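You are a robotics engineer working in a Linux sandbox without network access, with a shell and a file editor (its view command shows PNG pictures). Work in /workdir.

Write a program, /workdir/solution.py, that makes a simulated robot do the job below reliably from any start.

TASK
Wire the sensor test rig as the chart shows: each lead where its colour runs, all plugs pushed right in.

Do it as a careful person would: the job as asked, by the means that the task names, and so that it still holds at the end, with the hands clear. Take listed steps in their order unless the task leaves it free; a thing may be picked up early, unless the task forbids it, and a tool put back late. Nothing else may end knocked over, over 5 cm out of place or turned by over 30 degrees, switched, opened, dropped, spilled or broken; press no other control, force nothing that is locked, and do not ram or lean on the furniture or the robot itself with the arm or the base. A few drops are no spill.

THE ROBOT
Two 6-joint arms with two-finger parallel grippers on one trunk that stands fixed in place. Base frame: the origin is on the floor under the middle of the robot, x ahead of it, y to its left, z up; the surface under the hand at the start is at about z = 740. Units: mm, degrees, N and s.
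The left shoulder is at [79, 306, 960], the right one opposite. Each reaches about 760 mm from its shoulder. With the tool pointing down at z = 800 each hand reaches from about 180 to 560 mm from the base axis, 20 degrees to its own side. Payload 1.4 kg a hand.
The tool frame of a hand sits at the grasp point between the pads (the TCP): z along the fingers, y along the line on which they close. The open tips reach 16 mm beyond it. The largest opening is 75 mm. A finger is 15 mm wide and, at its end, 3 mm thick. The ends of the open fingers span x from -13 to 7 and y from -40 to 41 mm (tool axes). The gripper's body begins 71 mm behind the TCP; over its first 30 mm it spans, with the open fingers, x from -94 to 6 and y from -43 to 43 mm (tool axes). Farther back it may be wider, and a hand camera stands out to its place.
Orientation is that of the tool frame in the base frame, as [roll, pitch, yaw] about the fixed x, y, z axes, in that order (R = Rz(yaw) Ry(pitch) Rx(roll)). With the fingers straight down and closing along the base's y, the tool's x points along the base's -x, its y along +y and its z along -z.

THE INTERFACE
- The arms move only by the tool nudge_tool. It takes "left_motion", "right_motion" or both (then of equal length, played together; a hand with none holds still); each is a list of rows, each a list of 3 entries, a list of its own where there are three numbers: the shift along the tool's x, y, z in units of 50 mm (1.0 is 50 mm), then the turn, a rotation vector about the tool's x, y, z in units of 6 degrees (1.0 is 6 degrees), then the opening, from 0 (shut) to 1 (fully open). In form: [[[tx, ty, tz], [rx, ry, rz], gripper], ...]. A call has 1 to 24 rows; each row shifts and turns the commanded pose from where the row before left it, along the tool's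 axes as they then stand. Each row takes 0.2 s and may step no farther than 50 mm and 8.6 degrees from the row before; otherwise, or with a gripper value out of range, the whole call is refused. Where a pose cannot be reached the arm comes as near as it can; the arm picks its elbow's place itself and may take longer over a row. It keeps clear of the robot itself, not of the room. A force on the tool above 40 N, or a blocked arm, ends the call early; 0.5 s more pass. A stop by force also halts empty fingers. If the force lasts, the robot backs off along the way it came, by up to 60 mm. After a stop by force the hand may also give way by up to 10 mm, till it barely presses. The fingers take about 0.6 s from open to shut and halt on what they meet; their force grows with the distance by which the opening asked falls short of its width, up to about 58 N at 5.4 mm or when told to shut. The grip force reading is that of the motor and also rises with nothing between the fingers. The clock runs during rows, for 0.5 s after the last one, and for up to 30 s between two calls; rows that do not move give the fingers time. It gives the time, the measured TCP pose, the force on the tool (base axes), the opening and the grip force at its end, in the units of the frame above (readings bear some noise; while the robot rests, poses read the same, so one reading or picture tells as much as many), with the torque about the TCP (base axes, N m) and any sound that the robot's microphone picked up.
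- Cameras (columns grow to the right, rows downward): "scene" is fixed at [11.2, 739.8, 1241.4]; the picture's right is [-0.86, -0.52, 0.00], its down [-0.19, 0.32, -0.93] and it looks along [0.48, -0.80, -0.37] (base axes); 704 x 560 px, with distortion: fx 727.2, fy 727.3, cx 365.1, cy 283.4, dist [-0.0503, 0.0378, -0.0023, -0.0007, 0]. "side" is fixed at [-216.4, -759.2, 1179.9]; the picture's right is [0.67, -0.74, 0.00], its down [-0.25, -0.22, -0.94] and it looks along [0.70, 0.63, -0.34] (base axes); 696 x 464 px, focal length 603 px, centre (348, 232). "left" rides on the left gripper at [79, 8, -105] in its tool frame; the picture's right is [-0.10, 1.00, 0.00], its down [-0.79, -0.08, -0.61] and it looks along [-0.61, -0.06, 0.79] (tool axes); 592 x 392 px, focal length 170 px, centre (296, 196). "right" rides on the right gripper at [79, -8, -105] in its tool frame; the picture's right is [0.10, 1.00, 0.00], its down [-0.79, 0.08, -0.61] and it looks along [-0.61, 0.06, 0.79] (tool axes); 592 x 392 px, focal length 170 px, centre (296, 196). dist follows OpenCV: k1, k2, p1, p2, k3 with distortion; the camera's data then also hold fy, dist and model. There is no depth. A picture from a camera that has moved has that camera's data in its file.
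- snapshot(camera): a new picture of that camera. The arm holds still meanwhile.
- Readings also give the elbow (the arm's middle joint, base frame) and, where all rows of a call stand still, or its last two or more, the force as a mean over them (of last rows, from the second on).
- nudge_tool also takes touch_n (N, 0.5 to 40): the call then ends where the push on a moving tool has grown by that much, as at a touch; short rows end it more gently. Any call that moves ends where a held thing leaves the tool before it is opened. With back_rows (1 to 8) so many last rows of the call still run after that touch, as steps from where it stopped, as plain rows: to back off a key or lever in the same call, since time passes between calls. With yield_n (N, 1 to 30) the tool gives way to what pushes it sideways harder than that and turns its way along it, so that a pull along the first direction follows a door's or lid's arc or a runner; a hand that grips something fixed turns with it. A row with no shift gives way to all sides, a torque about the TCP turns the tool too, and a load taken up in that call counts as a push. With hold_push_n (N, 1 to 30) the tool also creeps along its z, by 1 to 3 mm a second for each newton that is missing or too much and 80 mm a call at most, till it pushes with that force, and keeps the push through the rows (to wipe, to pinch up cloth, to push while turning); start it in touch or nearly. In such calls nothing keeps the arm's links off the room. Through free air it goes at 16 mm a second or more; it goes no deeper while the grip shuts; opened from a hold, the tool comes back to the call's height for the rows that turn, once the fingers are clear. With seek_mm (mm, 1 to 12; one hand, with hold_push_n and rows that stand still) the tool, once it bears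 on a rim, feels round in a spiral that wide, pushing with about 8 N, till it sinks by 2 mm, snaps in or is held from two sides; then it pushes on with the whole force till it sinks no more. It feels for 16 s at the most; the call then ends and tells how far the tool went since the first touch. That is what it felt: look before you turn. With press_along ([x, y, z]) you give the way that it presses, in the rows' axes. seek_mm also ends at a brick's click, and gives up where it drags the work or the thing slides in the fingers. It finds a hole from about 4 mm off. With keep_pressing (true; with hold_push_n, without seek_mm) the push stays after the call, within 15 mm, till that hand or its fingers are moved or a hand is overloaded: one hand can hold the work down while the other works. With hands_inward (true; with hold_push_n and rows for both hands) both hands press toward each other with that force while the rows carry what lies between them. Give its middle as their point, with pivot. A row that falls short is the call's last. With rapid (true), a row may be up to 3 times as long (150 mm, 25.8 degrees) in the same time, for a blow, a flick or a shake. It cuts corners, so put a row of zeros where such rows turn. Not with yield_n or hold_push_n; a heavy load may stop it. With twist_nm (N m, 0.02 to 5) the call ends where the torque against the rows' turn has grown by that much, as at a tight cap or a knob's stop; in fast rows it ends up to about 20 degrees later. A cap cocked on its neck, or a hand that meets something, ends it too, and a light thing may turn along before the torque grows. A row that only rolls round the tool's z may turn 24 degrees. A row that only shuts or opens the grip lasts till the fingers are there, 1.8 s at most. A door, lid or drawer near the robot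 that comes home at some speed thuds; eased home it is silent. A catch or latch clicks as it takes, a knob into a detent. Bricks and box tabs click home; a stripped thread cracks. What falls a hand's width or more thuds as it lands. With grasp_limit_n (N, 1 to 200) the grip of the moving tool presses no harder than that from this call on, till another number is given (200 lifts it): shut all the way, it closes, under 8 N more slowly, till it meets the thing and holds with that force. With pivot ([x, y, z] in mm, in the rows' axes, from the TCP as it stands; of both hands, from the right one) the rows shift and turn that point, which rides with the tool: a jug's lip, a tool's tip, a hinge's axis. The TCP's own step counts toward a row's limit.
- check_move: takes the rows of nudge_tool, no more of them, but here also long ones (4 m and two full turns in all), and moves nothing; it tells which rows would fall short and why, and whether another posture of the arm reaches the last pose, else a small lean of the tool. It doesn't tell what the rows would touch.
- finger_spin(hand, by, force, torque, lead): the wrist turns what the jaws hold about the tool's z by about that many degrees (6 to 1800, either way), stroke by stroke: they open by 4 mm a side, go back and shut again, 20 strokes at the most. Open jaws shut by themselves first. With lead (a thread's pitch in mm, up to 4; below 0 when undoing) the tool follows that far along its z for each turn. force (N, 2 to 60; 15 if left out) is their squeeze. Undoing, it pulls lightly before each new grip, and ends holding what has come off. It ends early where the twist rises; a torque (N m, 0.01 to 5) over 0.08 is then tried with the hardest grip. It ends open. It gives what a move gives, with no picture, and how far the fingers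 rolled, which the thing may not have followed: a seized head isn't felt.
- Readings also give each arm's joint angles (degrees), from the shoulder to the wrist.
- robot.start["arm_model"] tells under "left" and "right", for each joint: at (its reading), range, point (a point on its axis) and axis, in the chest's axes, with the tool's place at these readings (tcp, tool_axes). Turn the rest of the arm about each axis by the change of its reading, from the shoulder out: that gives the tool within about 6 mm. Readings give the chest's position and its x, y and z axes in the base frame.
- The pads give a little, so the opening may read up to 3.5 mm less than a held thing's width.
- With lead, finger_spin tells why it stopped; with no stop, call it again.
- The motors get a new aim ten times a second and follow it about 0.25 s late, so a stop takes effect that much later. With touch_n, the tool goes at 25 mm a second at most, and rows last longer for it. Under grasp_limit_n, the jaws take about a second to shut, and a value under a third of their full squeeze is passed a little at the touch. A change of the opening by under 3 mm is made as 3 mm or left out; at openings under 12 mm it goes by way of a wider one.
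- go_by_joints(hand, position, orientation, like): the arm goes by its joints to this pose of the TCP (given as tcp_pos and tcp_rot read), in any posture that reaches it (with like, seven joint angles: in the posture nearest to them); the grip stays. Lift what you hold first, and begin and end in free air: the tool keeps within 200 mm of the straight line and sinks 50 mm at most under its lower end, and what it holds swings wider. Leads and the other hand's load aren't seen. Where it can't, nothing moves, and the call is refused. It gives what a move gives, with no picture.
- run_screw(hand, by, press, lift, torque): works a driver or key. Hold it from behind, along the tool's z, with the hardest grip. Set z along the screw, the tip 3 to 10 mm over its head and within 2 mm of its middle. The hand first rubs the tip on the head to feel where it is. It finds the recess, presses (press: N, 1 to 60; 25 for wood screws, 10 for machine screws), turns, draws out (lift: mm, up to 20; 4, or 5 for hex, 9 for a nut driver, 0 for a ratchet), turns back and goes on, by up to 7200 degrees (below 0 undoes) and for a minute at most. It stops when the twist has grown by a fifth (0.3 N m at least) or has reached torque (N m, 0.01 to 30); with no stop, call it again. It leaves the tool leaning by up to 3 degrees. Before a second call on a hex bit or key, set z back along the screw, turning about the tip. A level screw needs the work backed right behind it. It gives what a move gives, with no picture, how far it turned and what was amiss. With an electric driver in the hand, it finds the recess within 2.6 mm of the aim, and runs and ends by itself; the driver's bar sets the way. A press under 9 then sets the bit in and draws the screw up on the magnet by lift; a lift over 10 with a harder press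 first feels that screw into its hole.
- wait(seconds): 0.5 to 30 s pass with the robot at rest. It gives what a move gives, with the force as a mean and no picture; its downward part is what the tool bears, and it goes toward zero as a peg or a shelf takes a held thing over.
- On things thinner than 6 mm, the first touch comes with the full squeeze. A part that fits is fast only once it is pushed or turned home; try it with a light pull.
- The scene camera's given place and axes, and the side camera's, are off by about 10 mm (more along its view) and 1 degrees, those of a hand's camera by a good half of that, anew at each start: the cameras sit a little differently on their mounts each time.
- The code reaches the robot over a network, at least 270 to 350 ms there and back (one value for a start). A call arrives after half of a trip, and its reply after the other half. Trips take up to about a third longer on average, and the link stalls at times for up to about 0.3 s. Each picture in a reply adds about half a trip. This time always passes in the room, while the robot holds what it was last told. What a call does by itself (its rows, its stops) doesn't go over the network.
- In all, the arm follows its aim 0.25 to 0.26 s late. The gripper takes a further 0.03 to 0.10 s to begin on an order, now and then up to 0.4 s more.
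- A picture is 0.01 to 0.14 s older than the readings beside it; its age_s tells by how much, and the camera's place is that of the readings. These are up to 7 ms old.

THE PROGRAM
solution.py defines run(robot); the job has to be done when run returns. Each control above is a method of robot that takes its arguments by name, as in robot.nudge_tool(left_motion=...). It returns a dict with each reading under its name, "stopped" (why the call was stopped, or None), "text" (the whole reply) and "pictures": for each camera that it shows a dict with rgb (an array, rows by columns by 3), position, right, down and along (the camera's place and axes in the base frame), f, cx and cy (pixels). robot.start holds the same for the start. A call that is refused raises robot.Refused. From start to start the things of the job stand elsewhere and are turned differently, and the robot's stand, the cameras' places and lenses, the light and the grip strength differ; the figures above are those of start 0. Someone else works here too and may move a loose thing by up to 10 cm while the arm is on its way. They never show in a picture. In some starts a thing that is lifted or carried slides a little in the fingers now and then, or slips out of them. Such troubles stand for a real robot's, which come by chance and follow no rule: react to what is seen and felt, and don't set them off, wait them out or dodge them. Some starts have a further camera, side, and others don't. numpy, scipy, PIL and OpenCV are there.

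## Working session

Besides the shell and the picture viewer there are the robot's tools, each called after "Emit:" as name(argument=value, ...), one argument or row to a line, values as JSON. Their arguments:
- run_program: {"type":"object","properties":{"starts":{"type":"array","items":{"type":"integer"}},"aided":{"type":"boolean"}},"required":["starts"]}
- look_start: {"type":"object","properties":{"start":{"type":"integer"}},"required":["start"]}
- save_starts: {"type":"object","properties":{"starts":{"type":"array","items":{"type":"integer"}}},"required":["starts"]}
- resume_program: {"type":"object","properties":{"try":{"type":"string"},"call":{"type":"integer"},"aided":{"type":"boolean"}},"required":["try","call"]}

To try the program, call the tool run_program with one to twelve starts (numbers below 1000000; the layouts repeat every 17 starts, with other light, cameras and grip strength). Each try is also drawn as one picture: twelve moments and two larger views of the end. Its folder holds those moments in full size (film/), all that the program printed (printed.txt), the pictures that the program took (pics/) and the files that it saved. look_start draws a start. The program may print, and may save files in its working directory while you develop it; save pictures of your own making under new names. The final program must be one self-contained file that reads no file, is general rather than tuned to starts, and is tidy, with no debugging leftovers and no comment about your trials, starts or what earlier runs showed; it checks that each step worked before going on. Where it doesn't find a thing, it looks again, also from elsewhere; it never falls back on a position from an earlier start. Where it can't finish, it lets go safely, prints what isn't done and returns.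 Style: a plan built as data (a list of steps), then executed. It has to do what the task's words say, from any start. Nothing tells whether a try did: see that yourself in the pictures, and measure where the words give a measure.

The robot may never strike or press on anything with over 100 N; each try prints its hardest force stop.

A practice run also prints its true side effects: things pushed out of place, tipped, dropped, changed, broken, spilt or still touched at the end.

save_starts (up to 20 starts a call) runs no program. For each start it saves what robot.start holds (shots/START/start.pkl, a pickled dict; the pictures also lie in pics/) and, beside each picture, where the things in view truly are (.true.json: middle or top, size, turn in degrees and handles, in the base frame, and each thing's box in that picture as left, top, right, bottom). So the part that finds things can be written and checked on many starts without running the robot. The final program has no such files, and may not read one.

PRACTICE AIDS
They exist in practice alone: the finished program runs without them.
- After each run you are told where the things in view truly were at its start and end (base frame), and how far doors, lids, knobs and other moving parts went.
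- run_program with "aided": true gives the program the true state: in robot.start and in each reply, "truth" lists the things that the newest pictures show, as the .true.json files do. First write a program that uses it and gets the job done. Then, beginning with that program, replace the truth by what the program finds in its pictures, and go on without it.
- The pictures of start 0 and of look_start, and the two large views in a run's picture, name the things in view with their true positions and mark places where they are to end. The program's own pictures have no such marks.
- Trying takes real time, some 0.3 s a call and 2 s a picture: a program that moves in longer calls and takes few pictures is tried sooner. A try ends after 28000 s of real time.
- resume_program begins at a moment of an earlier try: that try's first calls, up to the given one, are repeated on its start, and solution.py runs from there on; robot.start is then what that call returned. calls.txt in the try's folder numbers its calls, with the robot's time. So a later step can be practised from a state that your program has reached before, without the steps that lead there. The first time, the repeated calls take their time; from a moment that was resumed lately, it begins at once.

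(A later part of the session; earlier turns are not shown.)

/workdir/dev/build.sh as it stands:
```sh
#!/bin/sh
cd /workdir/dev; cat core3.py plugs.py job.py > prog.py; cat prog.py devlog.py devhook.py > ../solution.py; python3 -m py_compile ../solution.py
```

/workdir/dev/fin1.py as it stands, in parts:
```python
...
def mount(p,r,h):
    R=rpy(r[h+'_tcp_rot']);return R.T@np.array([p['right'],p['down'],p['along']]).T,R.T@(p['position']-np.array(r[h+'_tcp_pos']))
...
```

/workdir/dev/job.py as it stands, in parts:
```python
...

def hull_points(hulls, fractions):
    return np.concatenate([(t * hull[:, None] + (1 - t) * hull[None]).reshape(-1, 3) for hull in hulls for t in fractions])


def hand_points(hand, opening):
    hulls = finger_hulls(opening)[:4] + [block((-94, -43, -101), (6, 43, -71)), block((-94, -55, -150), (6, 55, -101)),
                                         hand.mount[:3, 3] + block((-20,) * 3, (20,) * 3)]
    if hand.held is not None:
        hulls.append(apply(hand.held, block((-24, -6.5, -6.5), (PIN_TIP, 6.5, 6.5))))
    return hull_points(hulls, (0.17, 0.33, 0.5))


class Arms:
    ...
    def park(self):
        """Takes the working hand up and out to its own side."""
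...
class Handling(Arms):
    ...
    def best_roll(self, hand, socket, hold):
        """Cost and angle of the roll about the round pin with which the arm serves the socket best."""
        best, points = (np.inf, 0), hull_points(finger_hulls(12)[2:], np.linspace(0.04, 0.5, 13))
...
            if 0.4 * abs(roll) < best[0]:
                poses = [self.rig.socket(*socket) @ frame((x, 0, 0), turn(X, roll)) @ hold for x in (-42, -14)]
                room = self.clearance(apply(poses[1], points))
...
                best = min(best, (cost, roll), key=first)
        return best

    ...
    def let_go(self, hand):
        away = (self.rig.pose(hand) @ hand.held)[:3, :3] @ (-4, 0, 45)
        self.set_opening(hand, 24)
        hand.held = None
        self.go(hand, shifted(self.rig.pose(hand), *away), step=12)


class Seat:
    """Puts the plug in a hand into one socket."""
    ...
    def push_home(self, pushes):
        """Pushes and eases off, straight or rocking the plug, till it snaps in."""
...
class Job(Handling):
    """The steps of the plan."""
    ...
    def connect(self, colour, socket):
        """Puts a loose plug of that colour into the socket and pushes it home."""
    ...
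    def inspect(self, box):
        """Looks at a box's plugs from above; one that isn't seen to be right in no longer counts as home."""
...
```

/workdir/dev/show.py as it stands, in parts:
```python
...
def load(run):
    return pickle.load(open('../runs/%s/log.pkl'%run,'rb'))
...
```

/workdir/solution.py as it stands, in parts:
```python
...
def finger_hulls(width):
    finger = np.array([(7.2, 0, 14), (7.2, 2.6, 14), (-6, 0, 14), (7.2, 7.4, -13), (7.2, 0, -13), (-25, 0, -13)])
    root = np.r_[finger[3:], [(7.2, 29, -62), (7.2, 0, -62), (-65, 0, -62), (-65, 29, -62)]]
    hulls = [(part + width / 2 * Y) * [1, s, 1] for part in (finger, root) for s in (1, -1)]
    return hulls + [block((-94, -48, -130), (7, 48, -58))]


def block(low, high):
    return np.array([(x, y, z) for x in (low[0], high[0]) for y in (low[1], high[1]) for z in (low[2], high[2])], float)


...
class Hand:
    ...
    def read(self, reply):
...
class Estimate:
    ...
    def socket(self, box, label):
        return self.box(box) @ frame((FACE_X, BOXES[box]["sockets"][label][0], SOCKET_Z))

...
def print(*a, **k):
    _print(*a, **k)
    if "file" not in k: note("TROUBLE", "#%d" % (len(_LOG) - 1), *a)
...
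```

```bash
cd /workdir/dev; python3 - <<'E'
s=open('job.py').read()
s=s.replace('''    hulls = finger_hulls(opening)[:4] + [block((-94, -43, -101), (6, 43, -71)), block((-94, -55, -150), (6, 55, -101)),
                                         hand.mount[:3, 3] + block((-20,) * 3, (20,) * 3)]
''','''    hulls = finger_hulls(opening)[:4] + BODY + [hand.mount[:3, 3] + block((-20,) * 3, (20,) * 3)]
''')
s=s.replace("hull_points(finger_hulls(12)[2:], np","hull_points(finger_hulls(12)[2:4] + BODY, np")
s=s.replace('''def hull_points(''','''BODY = [block((-94, -43, -101), (6, 43, -71)), block((-94, -55, -150), (6, 55, -101))]


def hull_points(''')
open('job.py','w').write(s)
E
sh build.sh; python3 mock.py 8 | cut -c1-200
cat > mkresume.py <<'E'
# usage: mkresume.py OLDMODULE RUN N 'code run with job, seat'
import sys,pickle,base64,importlib,builtins
old=importlib.import_module(sys.argv[1]);L=pickle.load(open('../runs/%s/log.pkl'%sys.argv[2],'rb'));N=int(sys.argv[3])
class Switch(BaseException): pass
class Replay:
    Refused=RuntimeError;start=L[0][2];calls=0
    def __getattr__(s,name):
        def call(**kw):
            s.calls+=1
            if s.calls>N: raise Switch
            assert L[s.calls][0]==name,(s.calls,name)
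            if s.calls==N: s.aims={n:h.aim.copy() for n,h in job.hands.items()}
            return L[s.calls][2]
        return call
seats=[];init=old.Seat.__init__
def hook(s,*a): init(s,*a);seats.append(s)
old.Seat.__init__=hook
r=Replay();job=old.Job(r)
try:
    for name,*a in old.PLAN: getattr(job,name)(*a)
except Switch: pass
for n,h in job.hands.items(): h.aim=r.aims[n]
job.robot=None
blob=base64.b64encode(pickle.dumps((job,seats[-1] if seats else None))).decode()
open('../solution.py','a').write('''

def _run(robot):
    import base64, io
    class U(_pickle.Unpickler):
        def find_class(s, m, n): return globals()[n] if m == %r else super().find_class(m, n)
    job, seat = U(io.BytesIO(base64.b64decode(%r))).load()
    job.robot = robot
    for each in [seat] + list(job.seated.values()):
        if each and not hasattr(each, "retaken"): each.home, each.retaken = each is not seat, 0
%s
'''%(sys.argv[1],blob,'\n'.join('    '+l for l in sys.argv[4].split('\n'))))
print('ok',seats[-1].socket if seats else None,len(blob))
E
cat > res1.txt <<'E'
seat.push_home(seat.PUSHES[:1]); job.seated[seat.socket] = seat; job.let_go(seat.hand)
job.connect(seat.colour, seat.socket); job.inspect(seat.socket[0]); job.park()
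E
python3 mkresume.py prog_011 011_start24 162 "$(cat res1.txt)"; grep -n "^162\|^ *162" ../runs/011_start24/calls.txt | cut -c1-80
```

```text
8 blaL31/l-8/e87 r0/e95 blaL37/l0/e96 r-35/e58 yelR31/l8/e89 r0/e110 yelR31/l0/e88 r0/e98 bluR31/l0/e85 r0/e115 bluR37/l0/e89 r12/e66 redL31/l0/e89 r0/e87 redL31/l0/e90 r-6/e71 | t 300 calls 134 cpu 4
ok ('supply', '+3V') 291840
162:162 296.0 s nudge_tool
```

Emit:
resume_program(
  try="011_start24",
  call=162,
  aided=true,
)

```text
start 24: the program ran to its end; ended at 330 s after 18 calls; force stops 0; side effects: none; picture: runs/012_start24/film.png
truly, at the start (base frame, mm): red test lead middle [283.0, 195.0, 754.0]; red test plug middle [427.0, 215.0, 757.0], turned 90.0 degrees; red test plug middle [427.0, 175.0, 757.0], turned 90.0 degrees; black test lead middle [283.0, 115.0, 754.0]; black test plug middle [427.0, 135.0, 757.0], turned 90.0 degrees; black test plug middle [427.0, 95.0, 757.0], turned 90.0 degrees; yellow test lead middle [282.0, -435.0, 754.0]; yellow test plug middle [427.0, -415.0, 757.0], turned 90.0 degrees; yellow test plug middle [427.0, -455.0, 757.0], turned 90.0 degrees; blue test lead middle [282.0, -515.0, 754.0]; blue test plug middle [427.0, -495.0, 757.0], turned 90.0 degrees; blue test plug middle [427.0, -535.0, 757.0], turned 90.0 degrees; sensor cradle middle [410.0, -305.0, 800.0], turned -90.0 degrees
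truly, at the end (base frame, mm): red test lead middle [264.0, 90.0, 759.0]; red test plug middle [427.0, 214.0, 757.0], turned 106.0 degrees; red test plug middle [348.0, -56.0, 783.0], turned 90.0 degrees; black test lead middle [248.0, -160.0, 763.0]; black test plug middle [349.0, -304.0, 783.0], turned 89.0 degrees; black test plug middle [349.0, -17.0, 783.0], turned 91.0 degrees; yellow test lead middle [215.0, -237.0, 762.0]; yellow test plug middle [349.0, -265.0, 783.0], turned 90.0 degrees; yellow test plug middle [350.0, -180.0, 783.0], turned 90.0 degrees; blue test lead middle [265.0, -161.0, 773.0]; blue test plug middle [349.0, -344.0, 783.0], turned 89.0 degrees; blue test plug middle [348.0, 23.0, 783.0], turned 91.0 degrees; sensor cradle middle [412.0, -305.0, 800.0], turned -90.0 degrees; current meter middle [412.0, -160.0, 793.0], turned -90.0 degrees; grey parts board middle [316.0, -160.0, 768.0], turned -90.0 degrees
```

```bash
cd /workdir; ls runs | tail -5; cat runs/012_start24/notes.txt | tail -40; wc -l dev/core3.py dev/plugs.py dev/job.py; cat dev/build.sh; cat dev/res1.txt
```

```text
011_start28
011_start29
011_start30
011_start33
012_start24
#1   press 21 [10.9 0.4 -1.3] [0.6 0.3 -0.1] F [-5.5 5.9 -0.9] w 11.8 
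#1 NOSNAP ('supply', '+3V') clock 299.9
#3   go left 1 [-83.2 106.9 80.3] err [1.9 2.3 -6.0] 0.2 F [2.7 -3.9 -2.7] w 23.9 
#4   go left 1 [-83.5 103.8 71.8] err [-0.7 -1.0 -0.0] 0.5 F [1.2 -0.9 -1.1] w 23.9 
#5 look left  0.83 111 [-1.4 -0.6 -2.6] [-0.1 -0.0 -0.1] 
#5 SEATED red ('supply', '+3V') -2.5
#6   go left 1 [-72.1 102.6 63.6] err [3.3 -2.3 6.8] 1.3 F [0.8 0.5 0.7] w 23.9 
#7   go left 1 [-76.3 103.8 55.3] err [-0.9 -1.1 -1.5] 0.3 F [-2.5 5.8 0.6] w 23.9 
#8   go left 1 [-73.1 106.3 45.0] err [0.3 1.4 3.2] 0.2 F [-0.4 -0.3 2.3] w 23.9 
#9   go left 1 [-74.4 105.9 40.7] err [-1.0 1.0 -1.1] 0.3 F [-1.7 4.2 0.7] w 23.9 
#11   press 21 [15.2 -0.3 -1.3] [0.1 0.0 -0.1] F [-1.4 2.6 1.9] w 12.1 
#12   press 22 [16.7 -0.7 -1.1] [0.4 -0.7 0.6] F [-1.7 -0.3 1.0] w 12.1 snap
#12 HOME ('supply', '+3V') clock 319.8
#14   go left 1 [-75.5 106.6 81.5] err [2.1 3.8 -3.3] 0.4 F [1.2 -1.7 -2.4] w 24.2 
#14 RETAKEN True tilt 31
#15   go left 2 [-28.2 144.2 137.7] err [0.7 -0.8 2.7] 0.6 F [-0.5 0.3 -1.2] w 29.1 
#16 look left  0.69 55 [0.4 0.0 2.9] [-0.3 0.1 0.4] 
#16 SEATED black ('supply', '0V') -1.5
#16 SEATED blue ('supply', 'WAKE') -1.5
#16 SEATED red ('supply', '+3V') -1.0
#17   go left 1 [-48.0 143.9 156.6] err [-0.2 -0.4 -3.4] 0.7 F [6.3 -5.2 -0.1] w 29.1 
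  498 dev/core3.py
  121 dev/plugs.py
  631 dev/job.py
 1250 total
#!/bin/sh
cd /workdir/dev; cat core3.py plugs.py job.py > prog.py; cat prog.py devlog.py devhook.py > ../solution.py; python3 -m py_compile ../solution.py
seat.push_home(seat.PUSHES[:1]); job.seated[seat.socket] = seat; job.let_go(seat.hand)
job.connect(seat.colour, seat.socket); job.inspect(seat.socket[0]); job.park()
```

```bash
cd /workdir/dev; cat job.py
```

```text
class Trouble(Exception):
    """A step did not go as it should."""


def at(x, y, z, tilt):
    """A hand's pose with the fingers closing along y and leaning ahead by the tilt."""
    return frame((x, y, z), turn(Y, 180 - tilt))


def shifted(T, x=0.0, y=0.0, z=0.0):
    return frame((x, y, z)) @ T


def circle(degrees):
    return turn(Z, degrees)[:2, 0]


def grip(tilt):
    """The hand's pose in a plug's frame; a steeper hand stands farther back, to keep off the box."""
    return at(np.interp(tilt, (15, 21, 26, 31, 37), (-9, -17, -13, -10.5, -9)), 0, 10.3, tilt)


def plate_room(pose):
    """How far the camera of a hand at this pose (base frame) keeps off the plate that carries the arms."""
    x, _, z = apply(pose, (79, 0, -105))
    return np.hypot(max(x - 165, 0), max(z - 837, 0)) - 28


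BODY = [block((-94, -43, -101), (6, 43, -71)), block((-94, -55, -150), (6, 55, -101))]


def hull_points(hulls, fractions):
    return np.concatenate([(t * hull[:, None] + (1 - t) * hull[None]).reshape(-1, 3) for hull in hulls for t in fractions])


def hand_points(hand, opening):
    hulls = finger_hulls(opening)[:4] + BODY + [hand.mount[:3, 3] + block((-20,) * 3, (20,) * 3)]
    if hand.held is not None:
        hulls.append(apply(hand.held, block((-24, -6.5, -6.5), (PIN_TIP, 6.5, 6.5))))
    return hull_points(hulls, (0.17, 0.33, 0.5))


class Arms:
    """Moves the hands in the rig's frame and keeps the estimate up to date from their pictures."""
    OPEN, LANE_X, LANE_Z = 29, -125, 85

    def __init__(self, robot):
        self.robot, self.rig = robot, Estimate()
        self.hands = {name: Hand(name, robot.start) for name in SIDE}
        self.seated, self.out, self.heard = {}, None, ""

    def send(self, hand, aims=(), step=30, still=0):
        """Commands the aims (base frame) one after another; gives the reason if the arm didn't follow."""
        rows = []
        for aim in aims:
            move = inverse(hand.aim) @ aim
            shift, spin = move[:3, 3], rotvec(move[:3, :3])
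            n = int(max(1, np.ceil(np.linalg.norm(shift) / step), np.ceil(np.degrees(np.linalg.norm(spin)) / 7)))
            rows += [(rot(-spin * k / n) @ shift / n / 50, np.degrees(spin) / n / 6) for k in range(n)]
            hand.aim = aim
        rows += [(np.zeros(3), np.zeros(3))] * still
        rows = [[shift.tolist(), spin.tolist(), min(1.0, hand.opening / 75)] for shift, spin in rows]
        for k in range(0, len(rows), 24):
            try:
                reply = self.robot.nudge_tool(**{hand.name + "_motion": rows[k:k + 24]})
            except self.robot.Refused as refusal:
                reason = str(refusal)
            else:
                self.heard += str(reply.get("heard") or "")
                for each in self.hands.values():
                    each.read(reply)
                reason = reply["stopped"] or ("out of reach" in reply["text"] and "out of reach")
            if reason:
                hand.aim, hand.heading, hand.jolted = hand.read_pose, np.zeros(6), True
                return reason

    def send_joints(self, hand, angles, step):
        return self.send(hand, [hand.chain.forward(q)[0] for q in angles], step)

    def set_opening(self, hand, opening):
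        hand.opening = opening
        self.send(hand, still=2)

    def go(self, hand, *goals, step=30):
        """Moves through the goals, leading each joint by its sag and friction."""
        q, angles = hand.link, []
        lag = hand.command() - q
        for goal in goals:
            want = self.rig.joints(hand, goal, q)[0]
            heading = np.where(np.abs(want - q) > 0.02, np.sign(want - q), hand.heading)
            lag = lag + (heading - hand.heading) / 2 * hand.SLACK
            angles += [q + lag, want + lag] if np.abs(want - q).max() < 12 else [want + lag]
            q, hand.heading = want, heading
        reason = self.send_joints(hand, angles, step)
        if reason:
            raise Trouble(f"the {hand.name} hand didn't get there: {reason}")

    def settle(self, hand, goal, tolerance, tries):
        for _ in range(tries):
            miss = np.abs(difference(goal, self.rig.pose(hand)))
            if (miss[:3] < tolerance).all() and np.degrees(miss[3:]).max() < 1.2:
                break
            self.go(hand, goal, step=10)

    def strain(self, hand, *poses):
        """How awkward the worst pose is: the elbow nearly straight, or the camera near the robot's own plate."""
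        worst = 0
        for pose in poses:
            q, miss = self.rig.joints(hand, pose, hand.EASY)
            room = plate_room(hand.chain.forward(q)[0])
            if miss > 0.5 or q[2] < 30 or room < 0 or np.minimum(q - hand.chain.low, hand.chain.high - q).min() < 4:
                return np.inf
            worst = max(worst, 0.8 * max(0, 68 - q[2]) + 1.5 * max(0, 52 - q[2]) + 5 * max(0, 7 - room))
        return worst

    def solids(self):
        boxes = [(self.rig.box(name), (-50, -box["half"], 0), (50, box["half"], BOX_TOP))
                 for name, box in BOXES.items()]
        sensor = (self.rig.box("cradle"), (-35, -35, BOX_TOP), (35, 35, BOX_TOP + 14))
        plugs = [(self.rig.socket(*socket), (-40, -7, -7), (0, 7, 7)) for socket in self.seated]
        rail = (np.eye(4), (51, -222, 0), (66, 222, 45))
        return boxes + plugs + [sensor, rail]

    def clearance(self, points):
        chart = (np.eye(4), (110, -260, -20), (250, 260, 300))
        gaps = []
        for pose, low, high in self.solids() + [chart]:
            local = apply(inverse(pose), points)
            gaps.append(np.linalg.norm(local - np.clip(local, low, high), axis=1).min())
        return min(gaps)

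    def travel(self, hand, goal):
        """Goes to the goal by the shortest way that is clear, with the other hand parked."""
        if self.out is not hand:
            self.park()
        self.out = hand
        hand.regain()
        here, points = self.rig.pose(hand), hand_points(hand, max(hand.opening, hand.width))
        ends = [self.clearance(apply(T, points)) for T in (here, goal)]

        def raised(T, z=150):
            return shifted(T, z=max(0, z - T[2, 3]))

        def lane(T):
            return shifted(raised(T, self.LANE_Z), x=min(0, self.LANE_X - T[0, 3]))

        def clear(way):
            for A, B in zip([here] + way, way + [goal]):
                move = difference(B, A)
                for t in np.linspace(0, 1, 3 + int(apart(A, B) / 15))[1:-1]:
                    T = frame(A[:3, 3] + t * move[:3], rot(t * move[3:]) @ A[:3, :3])
                    need = min(22, ends[0] - 1 + 0.1 * apart(T, here), ends[1] - 1 + 0.1 * apart(T, goal))
                    low = T[2, 3] < 60 and min(apart(T, here), apart(T, goal)) > 45
                    if low or self.clearance(apply(T, points)) < need:
                        return False
            return True

        ways = [[], [raised(here, self.LANE_Z)], [lane(here)], [lane(here), lane(goal)], [raised(here)],
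                [raised(here), raised(goal)]]
        if hand.held is not None and apart(here, goal) > 90:
            ways = ways[2:]
        self.go(hand, *next(filter(clear, ways), ways[-1]), goal, step=40 if hand.held is None else 25)

    def park(self):
        """Takes the working hand up and out to its own side."""
        hand, self.out = self.out, None
        if hand is not None:
            here = self.rig.pose(hand)
            self.go(hand, shifted(here, x=-20, z=max(0, 160 - here[2, 3])), step=40)
            hand.regain()
            self.send(hand, [hand.rest], step=45)

    def look(self, hand):
        """Takes a picture with the hand's camera and corrects the estimate by it."""
        return self.learn(hand, self.robot.snapshot(camera=hand.name)["pictures"][hand.name])

    def learn(self, hand, data):
        picture = Picture(data, self.rig.pose(hand) @ hand.mount)
        picture.cover(finger_hulls(hand.width), 2, hand.mount)
        picture.fingers = picture.blocked.copy()
        if hand.held is not None:
            picture.cover([apply(hand.held, block((-50, -8, -12), (PIN_TIP, 8, 8)))], 2, hand.mount)
        picture.cover([apply(self.rig.socket(*socket), block((-38, -6.5, -6.5), (0, 6.5, 6.5)))
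                       for socket in self.seated], 1)
        picture.whiten()
        picture.located = self.rig.update(hand, picture)
        picture.blocked = picture.fingers.copy()
        picture.cover([apply(pose, block(low, high)) for pose, low, high in self.solids()], 1)
        return picture

    def look_at(self, place):
        """A picture of a place on the board from above, or None where no hand gets there."""
        side = place[1] + self.rig.x[1]
        for hand in sorted(self.hands.values(), key=lambda hand: -SIDE[hand.name] * side - 100 * (hand is self.out)):
            points = hand_points(hand, self.OPEN)
            for (back, height), aside in itertools.product(((45, 85), (60, 135), (110, 135)), (0, 40, 90)):
                pose = at(place[0] - back, place[1] + aside * SIDE[hand.name], height, 20)
                if self.clearance(apply(pose, points)) > 20 and self.strain(hand, pose) < 35:
                    hand.opening = self.OPEN
                    if hand is not self.out or apart(pose, self.rig.pose(hand)) > 15:
                        self.travel(hand, pose)
                    return self.look(hand)


class Handling(Arms):
    """Finds loose plugs, picks them up and lays them down."""

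    def __init__(self, robot):
        super().__init__(robot)
        self.lying = {colour: [] for colour in LEADS}

    def find(self, colour):
        """A loose plug of that colour: looks where one was last seen, then all over the board."""
        loose = 1 if any(seat.colour == colour for seat in self.seated.values()) else 2
        known = sorted((pose[:2, 3] for pose in self.lying[colour]), key=lambda place: abs(place[1]))
        sweep = [(x, y) for y in (330, 170, 0, -170, -330) for x in (-170, -20 if abs(y) > 250 else -90)]
        sweep.sort(key=lambda place: abs(place[1] - known[0][1]) if known else 0)
        for place in known + sweep:
            picture = self.look_at(place)
            plugs = [pose for _, pose in lying_plugs(picture, colour)[:loose]] if picture else []
            if plugs:
                self.lying[colour] = sorted(plugs, key=lambda pose: abs(pose[1, 3]))
                return self.lying[colour][0]
        raise Trouble(f"no loose {colour} plug is to be seen")

    def grasp(self, hand, plug, hold):
        """Cost and pose for taking a lying plug with that hold, leaning where that gives room or reach."""
        points, best = hand_points(hand, self.OPEN), (np.inf, None)
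        for roll in (0, -8, 8, -15, 15):
            for skew in (0, -10, 10, -20, 20):
                cost = 2 * abs(roll) + 3 * abs(skew)
                pose = plug @ frame((0, 0, 0.15 * abs(roll)), turn(Z, skew) @ turn(X, roll)) @ hold
                poses = pose, shifted(pose, z=25)
                if cost < best[0] and min(self.clearance(apply(T, points)) for T in poses) > 9:
                    best = min(best, (cost + self.strain(hand, *poses), pose), key=first)
                    break
        return best

    def best_roll(self, hand, socket, hold):
        """Cost and angle of the roll about the round pin with which the arm serves the socket best."""
        best, points = (np.inf, 0), hull_points(finger_hulls(12)[2:4] + BODY, np.linspace(0.04, 0.5, 13))
        for roll in np.array([0, 6, 12, 24, 35]) * -SIDE[hand.name]:
            if 0.4 * abs(roll) < best[0]:
                poses = [self.rig.socket(*socket) @ frame((x, 0, 0), turn(X, roll)) @ hold for x in (-42, -14)]
                room = self.clearance(apply(poses[1], points))
                cost = 0.4 * abs(roll) + 5 * max(0, 6 - room) + 40 * max(0, 3 - room) + self.strain(hand, *poses)
                best = min(best, (cost, roll), key=first)
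        return best

    def choose(self, plug, socket):
        """Hand and hold for taking the plug, and whether that hold serves the socket."""
        direct = (110, None, None)
        for tilt, hand in itertools.product(TILTS, self.hands.values()):
            cost = abs(tilt - TILT) + 4 * (hand is not self.out)
            if cost < direct[0]:
                cost += self.grasp(hand, plug, grip(tilt))[0]
            if cost < direct[0]:
                direct = min(direct, (cost + self.best_roll(hand, socket, grip(tilt))[0], hand, grip(tilt)), key=first)
        if direct[1] is not None:
            return direct[1], direct[2], True
        for tilt, flip in ((21, 0), (0, 0), (0, 180), (21, 180), (-20, 0), (-20, 180)):
            hold = frame((0, 0, 0), turn(Z, flip)) @ grip(tilt)
            cost, hand = min(((self.grasp(hand, plug, hold)[0], hand) for hand in self.hands.values()), key=first)
            if cost < np.inf:
                return hand, hold, False
        raise Trouble("no hand gets at the plug")

    def look_closely(self, hand, colour, plug, hold):
        """The plug's pose as this hand sees it; steps aside where the hand's shadow hides it."""
        pose, points, best = self.grasp(hand, plug, hold)[1], hand_points(hand, self.OPEN), (0, None)
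        for k, shift in enumerate(((-4, 0, 31), (-35, 0, 60), (-30, 35, 60), (-30, -35, 60))):
            stand = shifted(pose, *(plug[:3, :3] @ shift))
            if k == 0 or (self.clearance(apply(stand, points)) > 15 and self.strain(hand, stand) < np.inf):
                self.travel(hand, stand)
                picture = self.look(hand)
                best = max([best] + [(quality if picture.located else quality / 2, seen)
                                     for quality, seen in lying_plugs(picture, colour) if apart(seen, plug) < 25],
                           key=first)
                if best[0] > 0.48:
                    break
        if best[1] is None:
            raise Trouble(f"the {colour} plug isn't where it was")
        return best[1]

    def pick(self, hand, colour, plug, hold):
        hand.opening = self.OPEN
        plug = self.look_closely(hand, colour, plug, hold)
        pose = self.grasp(hand, plug, hold)[1]
        if pose is None:
            raise Trouble(f"the {hand.name} hand doesn't get at the {colour} plug")
        if apart(self.rig.pose(hand), shifted(pose, z=25)) > 18:
            self.travel(hand, shifted(pose, z=25))
        self.settle(hand, shifted(pose, z=14), 2.5, tries=2)
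        self.go(hand, shifted(pose, z=2), step=8)
        self.settle(hand, pose, (2.0, 2.0, 1.2), tries=3)
        self.set_opening(hand, 0)
        if not 10 < hand.width < 14.5:
            raise Trouble(f"the fingers didn't shut on the {colour} plug")
        hand.held = inverse(hold)
        hand.held[[0, 2], 3] = apply(inverse(self.rig.pose(hand)), plug[:3, 3])[[0, 2]]
        self.lying[colour] = [each for each in self.lying[colour] if apart(each, plug) > 25]
        self.go(hand, shifted(pose, z=45), step=12)
        self.check_hold(hand)
< truncated lines 306-326 >
...or each in self.hands.values() for tilt in TILTS
                  if self.best_roll(each, socket, grip(tilt))[0] < 60]
        anchors = [self.rig.socket(*each)[:3, 3] for each, seat in self.seated.items() if seat.colour == colour]
        room, hold, here, spots = self.cord_room(picture), inverse(hand.held), self.rig.pose(hand), []
        for x, y, yaw in np.mgrid[-200:-75:10, -300:301:12, -60:61:15].reshape(3, -1).T:
            plug = frame((x, y, 6.5), turn(Z, yaw))
            crowded = np.maximum(0, (10, 26, 24, 12) - room(apply(plug, np.outer((-35, -12, 0, 22), X)))).sum()
            stretched = sum(max(0, np.linalg.norm(plug[:3, 3] - anchor) - 360) for anchor in anchors)
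            cramped = max(0, 12 - plate_room(shifted(plug @ grip(21), *self.rig.x[:3])))
            aside = 0.8 * abs(yaw) + 0.25 * abs(y - here[1, 3]) + 0.2 * abs(x + 135)
            spots.append((6 * crowded + stretched + 15 * cramped + aside, plug))
        points, fitting = hand_points(hand, self.OPEN), []
        for _, plug in sorted(spots, key=first)[:1200]:
            if self.clearance(apply(plug @ hold, points)) > 14 and self.strain(hand, plug @ hold) < 30:
                fitting.append(plug)
                if len(fitting) > 60 or any(self.strain(each, plug @ way) < 20 for each, way in takers):
                    return plug if len(fitting) <= 60 else fitting[0]
        if not fitting:
            raise Trouble("there is no place to lay the plug")
        return fitting[0]

    def lay_down(self, hand, colour, socket):
        middle = -self.rig.x[1]
        side = np.clip(self.rig.socket(*socket)[1, 3], *sorted((middle, middle + 300 * SIDE[hand.name])))
        self.travel(hand, at(-135, np.clip(side, -200, 200), 140, 12))
        self.check_hold(hand)
        plug = self.free_spot(hand, colour, socket, self.look(hand))
        pose = plug @ inverse(hand.held)
        self.travel(hand, shifted(pose, z=30))
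        self.lying[colour].append(plug)
        self.check_hold(hand)
        self.look(hand)
        self.go(hand, shifted(pose, z=4), step=10)
        self.settle(hand, shifted(pose, z=0.5), (8, 8, 1.5), tries=2)
        self.let_go(hand)

    def let_go(self, hand):
        away = (self.rig.pose(hand) @ hand.held)[:3, :3] @ (-4, 0, 45)
        self.set_opening(hand, 24)
        hand.held = None
        self.go(hand, shifted(self.rig.pose(hand), *away), step=12)


class Seat:
    """Puts the plug in a hand into one socket."""
    PLACES = np.mgrid[-6:6.1:0.5, -9:9.1:0.5].reshape(2, -1).T
    PUSHES = ((21, 0), (22, 2), (25, 3.5))
    LEAD = 192

    def __init__(self, arms, hand, colour, socket):
        self.arms, self.rig, self.hand, self.colour, self.socket = arms, arms.rig, hand, colour, socket
        self.hold = inverse(hand.held)
        self.roll = arms.best_roll(hand, socket, self.hold)[1]
        self.lag, self.offset = np.zeros(6), np.zeros(2)
        self.home, self.checked, self.retaken = False, False, 0
        self.odds = (1 + ((self.PLACES / (1.3, 2.0)) ** 2).sum(1)) ** -1.5

    def tip(self):
        """The pin's tip in the socket's frame: x is how deep it is in."""
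        return apply(inverse(self.rig.socket(*self.socket)) @ self.rig.pose(self.hand) @ self.hand.held, PIN_TIP * X)

    def pose(self, depth, aside=(0, 0), lean=(0, 0)):
        """The hand's pose with the pin's tip at that depth."""
        tip = nudge(np.r_[depth, self.offset + aside, 0, lean])
        return self.rig.socket(*self.socket) @ tip @ frame(-PIN_TIP * X, turn(X, self.roll)) @ self.hold

    def joints(self, *place):
        return self.rig.joints(self.hand, self.pose(*place))[0]

    def approach(self, depth):
        """Brings the pin to a depth after a run-up, so that each joint arrives moving the way it goes on."""
        hand, goal = self.hand, self.joints(depth)
        way = np.sign(self.joints(depth + 10) - goal)
        self.lag = self.lag + (way - hand.heading) / 2 * hand.SLACK
        back = self.joints(min(depth, -4) - 7) - 1.2 * way
        self.arms.send_joints(hand, [back + (goal - back) * t + self.lag for t in (0, 0, 0.35, 0.65, 0.87, 1)], 25)
        hand.link, hand.heading = hand.q - way * hand.PLAY, way
        self.lag = self.lag + 0.7 * (self.joints(depth if depth < 0 else self.tip()[0]) - hand.link)

    def bend(self):
        """How far each joint gives (degrees) for each newton of a straight push on the pin."""
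        T, points, axes = self.hand.chain.forward(self.hand.q)
        plug = T @ self.hand.held
        return np.degrees(np.cross(axes, apply(plug, PIN_TIP * X) - points) @ plug[:3, 0] / 1000 / Hand.STIFFNESS)

    def press(self, course):
        """Runs through rows of force and place, with each joint's aim leading by what it gives."""
        bend = self.bend()
        return self.arms.send_joints(self.hand, [self.joints(*place) + self.lag + force * bend
                                                 for force, *place in course], 45)

    def line_up(self):
        """Brings the pin before the socket, looking from above it and again from close by."""
        arms, hand = self.arms, self.hand
        for _ in range(3):
            above = self.pose(-22, (0, 42))
            arms.travel(hand, above)
            arms.check_hold(hand)
            if arms.look(hand).located and apart(above, self.pose(-22, (0, 42))) < 8:
                hand.regain()
                arms.go(hand, self.pose(-12), step=15)
                self.lag = hand.command() - hand.link
                self.approach(-6)
                if arms.look(hand).located and np.linalg.norm(self.tip() + 6 * X) < 12:
                    return self.approach(-6)
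        raise Trouble("the socket isn't to be seen")

    def feel(self):
        """Rubs the pin on the socket in a small spiral and then leans on it; gives how deep it got."""
        spiral = [(3, 4, (2 + 0.4 * k) * circle(60 * k) * (1, 0.7)) for k in range(12)]
        self.press([(2, 3)] + spiral + [(force, 7) for force in (4, 6, 9, 9)])
        return self.tip()[0]

    def push_home(self, pushes):
        """Pushes and eases off, straight or rocking the plug, till it snaps in."""
        hand, depth, self.arms.heard = self.hand, self.tip()[0] + 3, ""
        for peak, rock in pushes:
            # The arm counts as blocked where its aim leads too far, so only the last push may ask for that.
            while (peak, rock) != self.PUSHES[-1] and \
                    apart(hand.chain.forward(hand.q + peak * self.bend())[0], hand.read_pose) > self.LEAD:
                peak -= 0.5
            held = [(peak, depth, (0, 0), rock * circle(45 * k)) for k in range(9 if rock else 3)]
            stopped = self.press([(force, depth) for force in np.arange(9, peak - 1, 4)] + held
                                 + [(force, depth) for force in (*np.arange(peak - 5, 0, -5), 0)])
            self.rig.loosen(self.socket[0])
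            self.home = "snap" in self.arms.heard
            if stopped or self.home:
                break
            self.offset = 0.4 * self.offset + 0.6 * self.tip()[1:]

    def peck(self):
        """Tries the likeliest places for the hole, one after another; tells whether the pin is in it."""
        depths = []
        for k in range(7):
            self.arms.check_hold(self.hand)
            self.offset = self.PLACES[self.odds.argmax()]
            self.approach(1)
            touched, depth = self.tip()[1:], self.feel()
            inside = depth > min(depths, default=3.5) + 3
            if inside or k % 3 == 0:
                self.push_home(self.PUSHES[:1])
            if inside or self.home:
                return True
            self.odds *= 1 - 0.85 * np.exp(-((self.PLACES - touched) ** 2).sum(1) / 8)
            depths.append(depth)
            if self.hand.jolted:
                break
            self.press([(0, 0), (0, -8), (0, -8)])
        return False

    def insert(self):
        """Tells whether the pin is in the socket; if not, the hand ends above it with the plug."""
        for _ in range(2):
            self.line_up()
            if self.peck():
                return True
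            self.arms.go(self.hand, self.pose(-12), step=8)
            if self.tip()[0] > 0:
                return True
            self.arms.go(self.hand, self.pose(-15, (0, 42)), step=12)
        return False

    def standing_out(self, picture):
        """How far the plug stands out of the socket beyond home (mm); infinite where none is seen."""
        home = self.rig.socket(*self.socket) @ frame((HOME - PIN_TIP, 0, 0), turn(X, self.roll))
        picture.blocked = picture.fingers
        outline = Outline(picture, likeness(picture, self.colour), home[:3, 3])
        pose = outline.climb(home, [(1, 0, 0, 0, 0, 0), (0, 0.3, 0, 0, 0, 0)], (3, 1, 0.5))[1]
        gap = -(inverse(home) @ pose)[0, 3]
        return gap if outline.quality(pose) > 0.15 and -5 < gap < 14 else np.inf

    def push_again(self):
        """Takes a plug that sticks in the socket afresh, with the hand leaning well back, and pushes it home."""
        arms, hand = self.arms, self.hand
        stuck = self.rig.socket(*self.socket) @ frame((8 - PIN_TIP, 0, 0), turn(X, self.roll))
        self.hold = min((grip(tilt) for tilt in (37, 31, 26)), key=lambda hold: arms.strain(hand, stuck @ hold))
        hand.opening, self.offset, self.retaken = 24, np.zeros(2), self.retaken + 1
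        above = turn(X, self.roll)[1:, 2] * 30
        arms.travel(hand, self.pose(6, above))
        gap = self.standing_out(arms.look(hand))
        depth = HOME - (4 if gap == np.inf else np.clip(gap + 1, 0, 10))
        arms.settle(hand, self.pose(depth - 2, above / 2), 2.5, tries=2)
        arms.settle(hand, self.pose(depth), 1.5, tries=4)
        arms.set_opening(hand, 0)
        if not 9.5 < hand.width < 15:
            del arms.seated[self.socket]
            raise Trouble(f"the {self.colour} plug has dropped out of its socket")
        hand.held, self.lag = inverse(self.hold), hand.command() - hand.link
        self.push_home(self.PUSHES)
        arms.let_go(hand)


class Job(Handling):
    """The steps of the plan."""
    ATTEMPTS = 6

    def survey(self):
        """Finds each camera's place on its hand, the rig and the leads."""
        for hand in self.hands.values():
            hand.opening = self.OPEN
            self.send(hand, [hand.rest], step=45)
        for name in ("right", "left"):
            self.park()
            self.calibrate(self.hands[name])
            picture = self.look_at((0, 300 * SIDE[name]))
            for colour in LEADS if picture else ():
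                self.lying[colour] += [pose for _, pose in lying_plugs(picture, colour)]

    def calibrate(self, hand):
        start, nominal = self.robot.start, hand.mount
        shots = [(Picture(start["pictures"][hand.name], None), start[hand.name + "_gripper_width"])]
        for x, y, z, tilt in ((310, 130, 930, 25), (330, 40, 920, 15), (300, 230, 940, 30), (380, 100, 930, 10)):
            self.send(hand, [at(x, y * SIDE[hand.name], z, tilt)], step=45)
            data = self.robot.snapshot(camera=hand.name)["pictures"][hand.name]
            shots.append((Picture(data, None), hand.width))
            hand.mount, quality = fit_mount(nominal, shots)
            if quality > 0.5 and self.learn(hand, data).located:
                self.out = hand
                return
        self.send(hand, [hand.rest], step=45)
        raise Trouble(f"the {hand.name} hand's camera doesn't find the rig")

    def connect(self, colour, socket):
        """Puts a loose plug of that colour into the socket and pushes it home."""
        for _ in range(self.ATTEMPTS):
            seat = self.seated.get(socket)
            if seat and (seat.home or seat.retaken >= 2):
                return
            plug = None if seat else self.find(colour)
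            try:
                if seat:
                    seat.push_again()
                else:
                    self.fetch(colour, plug, socket)
            except Trouble as trouble:
                print("trying again:", trouble)
                self.recover(colour, socket)

    def fetch(self, colour, plug, socket):
        """Takes a lying plug into the socket, or else to where it can be taken better."""
        hand, hold, direct = self.choose(plug, socket)
        self.pick(hand, colour, plug, hold)
        seat = Seat(self, hand, colour, socket)
        if direct and seat.insert():
            self.seated[socket] = seat
            self.let_go(hand)
        else:
            self.lay_down(hand, colour, socket)

    def recover(self, colour, socket):
        """Gets the working hand empty and into free air again."""
        hand = self.out
        for last in (False, False, True):
            try:
                if hand.held is None or last:
                    hand.held = None
                    self.set_opening(hand, self.OPEN)
                here = self.rig.pose(hand)
                self.go(hand, shifted(here, z=max(5, 75 - here[2, 3])), step=15)
                if hand.held is not None:
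                    self.lay_down(hand, colour, socket)
                return
            except Trouble as trouble:
                print("trying again:", trouble)

    def inspect(self, box):
        """Looks at a box's plugs from above; one that isn't seen to be right in no longer counts as home."""
        seats = [seat for socket, seat in self.seated.items() if socket[0] == box]
        for aside in (0, 60, -60):
            if not all(seat.checked for seat in seats):
                picture = self.look_at(apply(self.rig.box(box), (30, aside, 0)))
                for seat in seats if picture and picture.located else ():
                    seat.checked |= seat.standing_out(picture) < (2.5 if seat.home else 0.5)
        for seat in seats:
            seat.home = seat.checked

    def report(self):
        for _, colour, socket in CONNECT:
            if socket not in self.seated:
                print(f"not done: the {colour} plug isn't in {' '.join(socket)}")
            elif not self.seated[socket].checked:
                print(f"not sure that the {colour} plug is right in {' '.join(socket)}")


LEADS = {
    "black": (("supply", "0V"), ("cradle", "0V")),
    "yellow": (("cradle", "+3V"), ("meter", "OUT")),
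    "blue": (("cradle", "WAKE"), ("supply", "WAKE")),
    "red": (("supply", "+3V"), ("meter", "IN")),
}
CONNECT = [("connect", colour, socket) for colour, ends in LEADS.items() for socket in ends]
INSPECT = [("inspect", box) for box in BOXES]
# A step that finds its work done moves nothing, so the second round only mends what the first left open.
PLAN = [("survey",)] + 2 * (CONNECT + INSPECT) + [("park",)]


def run(robot):
    job = Job(robot)
    for name, *arguments in PLAN:
        try:
            getattr(job, name)(*arguments)
        except Trouble as trouble:
            print(f"{name} failed:", trouble)
            if name == "survey":
                break
    job.report()
```

```bash
cd /workdir/dev; sed -n 300,330p job.py; cat plugs.py
```

```text
            raise Trouble(f"the fingers didn't shut on the {colour} plug")
        hand.held = inverse(hold)
        hand.held[[0, 2], 3] = apply(inverse(self.rig.pose(hand)), plug[:3, 3])[[0, 2]]
        self.lying[colour] = [each for each in self.lying[colour] if apart(each, plug) > 25]
        self.go(hand, shifted(pose, z=45), step=12)
        self.check_hold(hand)
        self.look(hand)

    def check_hold(self, hand):
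        if not 9.5 < hand.width < 15:
            hand.held = None
            raise Trouble("the plug slipped out of the fingers")

    def cord_room(self, picture):
        """A function that tells for points on the board how far off the nearest cord lies."""
        near, far, half = BOARD
        uv = picture.project(np.moveaxis(np.mgrid[near:far:2.0, -half:half:2.0, 2:3], 0, -1)[:, :, 0])
        leads = np.max([likeness(picture, colour) for colour in LEADS], 0)
        cords = picture.sample(uv, cv2.morphologyEx(leads, cv2.MORPH_TOPHAT, np.ones((15, 15)))) > 0.3
        room = 2 * cv2.distanceTransform(cords.astype(np.uint8) ^ 1, cv2.DIST_L2, 3).clip(0, 100)
        room *= np.where(picture.shows(uv), 1, 0.4)
        return lambda points: cv2.remap(room, *((points[None, :, 1::-1] + (half, -near)) / 2).T.astype(np.float32),
                                        cv2.INTER_NEAREST, borderMode=cv2.BORDER_REPLICATE).ravel()

    def free_spot(self, hand, colour, socket, picture):
        """Where to lay the held plug so that it can be taken for the socket: off the cords, in reach."""
        takers = [(each, grip(tilt)) for each in self.hands.values() for tilt in TILTS
                  if self.best_roll(each, socket, grip(tilt))[0] < 60]
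        anchors = [self.rig.socket(*each)[:3, 3] for each, seat in self.seated.items() if seat.colour == colour]
        room, hold, here, spots = self.cord_room(picture), inverse(hand.held), self.rig.pose(hand), []
        for x, y, yaw in np.mgrid[-200:-75:10, -300:301:12, -60:61:15].reshape(3, -1).T:


def prism(start, end, radius):
    angles = np.arange(8) * np.pi / 4
    return np.array([(x, radius * np.cos(a), radius * np.sin(a)) for x in (start, end) for a in angles])


PLUG = [block((-13.6, -6.4, -6.3), (13.6, 6.4, 6.3)), prism(-24, -14, 4.0), prism(-30, -24, 2.2)]


def likeness(picture, colour):
    """How much each pixel looks like a lead of that colour, from 0 to 1."""
    r, g, b = np.moveaxis(picture.rgb + 3, 2, 0)
    if colour == "red":
        value = np.minimum(r - g, r - 2 * g + b) / r / 0.76
    elif colour == "blue":
        value = (b - r) / b / 0.72
    elif colour == "yellow":
        value = np.minimum(((g - b) / g - 0.15) / 0.65, (g / r - 0.55) / 0.15)
    else:
        bright = np.log(cv2.GaussianBlur(picture.rgb.max(2), (0, 0), 0.5) + 8)
        disc = cv2.getStructuringElement(cv2.MORPH_ELLIPSE, (25, 25))
        ground = cv2.morphologyEx(cv2.GaussianBlur(bright, (0, 0), 1.0), cv2.MORPH_CLOSE, disc)
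        value = np.minimum((ground - bright) / np.maximum(ground - np.log(48), 0.35), 2 * (np.log(135) - bright))
    return np.clip(value, 0, 1)


class Outline:
    """Lays the outline of a plug over the part of a picture round a given place."""
    ZOOM = 4

    def __init__(self, picture, like, place):
        self.picture = picture
        half = int(np.clip(42 * picture.f / max((place - picture.pose[:3, 3]) @ picture.pose[:3, 2], 60), 12, 70))
        self.corner = picture.project(place) - half
        steps = np.arange(2 * half * self.ZOOM) / self.ZOOM
        uv = self.corner + np.stack(np.meshgrid(steps, steps), -1)
        self.clear = picture.shows(uv)
        self.like = picture.sample(uv, like)
        sharp = self.like - cv2.GaussianBlur(self.like, (0, 0), 1.3 * self.ZOOM)
        self.votes = ((0.5 * (self.like - 0.55) + 4 * sharp) * self.clear).astype(np.float32)
        self.ends = np.cumsum([len(part) for part in PLUG])[:-1]

    def mask(self, pose):
        mask = np.zeros(self.votes.shape, np.uint8)
        corners = (self.picture.project(apply(pose, np.concatenate(PLUG))) - self.corner) * self.ZOOM * 16
        for part in np.split(corners.round().astype(np.int32), self.ends):
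            cv2.fillConvexPoly(mask, cv2.convexHull(part), 1, shift=4)
        return mask

    def score(self, pose):
        mask = self.mask(pose)
        return cv2.mean(self.votes, mask)[0] * cv2.countNonZero(mask) / self.ZOOM ** 2

    def climb(self, pose, moves, steps, cost=0.0):
        """Pattern search over moves, given in the plug's own axes as rows of mm and degrees."""
        moves = np.array(moves, float)
        value = lambda v: self.score(pose @ nudge(v @ moves)) - cost * v @ v
        v = np.zeros(len(moves))
        best = value(v)
        for step in steps:
            for _ in range(8):
                before = best
                for change in np.r_[np.eye(len(v)), -np.eye(len(v))] * step:
                    tried = value(v + change)
                    if tried > best:
                        best, v = tried, v + change
                if best == before:
                    break
        return best, pose @ nudge(v @ moves)

    def quality(self, pose):
        """Likeness inside the outline less that round it; 0 where too little of it shows."""
        mask = self.mask(pose)
        depth = (cv2.distanceTransform(mask, cv2.DIST_L2, 3) - cv2.distanceTransform(1 - mask, cv2.DIST_L2, 3)) / self.ZOOM
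        core, rim = (depth > 1) & self.clear, (depth < -1) & (depth > -3) & self.clear
        if core.sum() <= 0.4 * (depth > 1).sum() or not rim.any():
            return 0.0
        return np.percentile(self.like[core], 15) - np.median(self.like[rim])


ON_BOARD = [(1, 0, 0, 0, 0, 0), (0, 1, 0, 0, 0, 0), (0, 0, 0, 0, 0, 4)]


def floor_at(place):
    near, far, half = BOARD
    return 0.0 if near < place[0] < far and abs(place[1]) < half else TABLE_Z


def lying_plugs(picture, colour):
    """Quality and pose of each plug of one colour that a picture shows lying flat, the clearest first."""
    like, eye = likeness(picture, colour), picture.pose[:3, 3]
    grid = np.moveaxis(np.mgrid[-330:130:2.0, -520:520:2.0, 6.5:7], 0, -1)[:, :, 0]
    uv, ray = picture.project(grid), grid - eye
    seen = (picture.shows(uv) & (ray @ picture.pose[:3, 2] > 50) & (unit(ray)[..., 2] < -0.36)
            & (np.linalg.norm(ray, axis=-1) < 360))
    thick = cv2.GaussianBlur(picture.sample(uv, like) * seen, (0, 0), 2.5)
    peaks = (thick == cv2.dilate(thick, np.ones((11, 11)))) & (thick > 0.55)
    found = []
    for place in grid[peaks][np.argsort(-thick[peaks])][:14]:
        place = place + (place - eye) * floor_at(place) / (place - eye)[2]
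        outline = Outline(picture, like, place)
        rough = [outline.climb(frame(place, turn(Z, yaw)), ON_BOARD[:2], (3,)) for yaw in range(0, 360, 30)]
        rough.sort(key=lambda fit: -fit[0])
        pose = max((outline.climb(pose, ON_BOARD, (2, 1, 0.5, 0.25)) for _, pose in rough[:3]), key=lambda f: f[0])[1]
        found.append((outline.quality(pose), pose))
    found = sorted((fit for fit in found if fit[0] > 0.33), key=lambda fit: -fit[0])
    return [fit for k, fit in enumerate(found) if all(apart(fit[1], other) > 14 for _, other in found[:k])]


def nose_line(picture, plug):
    """How far (mm) a held plug's upper front edge lies off its expected line of sight, or None."""
    points = apply(plug, [(13.6, y, 6.3) for y in (-3, -1.5, 0, 1.5, 3)])
    ray = points[2] - picture.pose[:3, 3]
    across = unit(np.cross(ray, plug[:3, 1]))
    step = np.tile(np.subtract(COLOURS["board"], COLOURS["black"]), (5, 1))
    found, pixels, normals = picture.find_edges(points, plug[:3, 1], across, step, 7)
    offsets = ((pixels - picture.project(points)) * normals).sum(1)[found]
    if len(offsets) < 4 or np.ptp(offsets) > 1.2:
        return None
    return np.median(offsets) * (ray @ picture.pose[:3, 2]) / picture.f
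```

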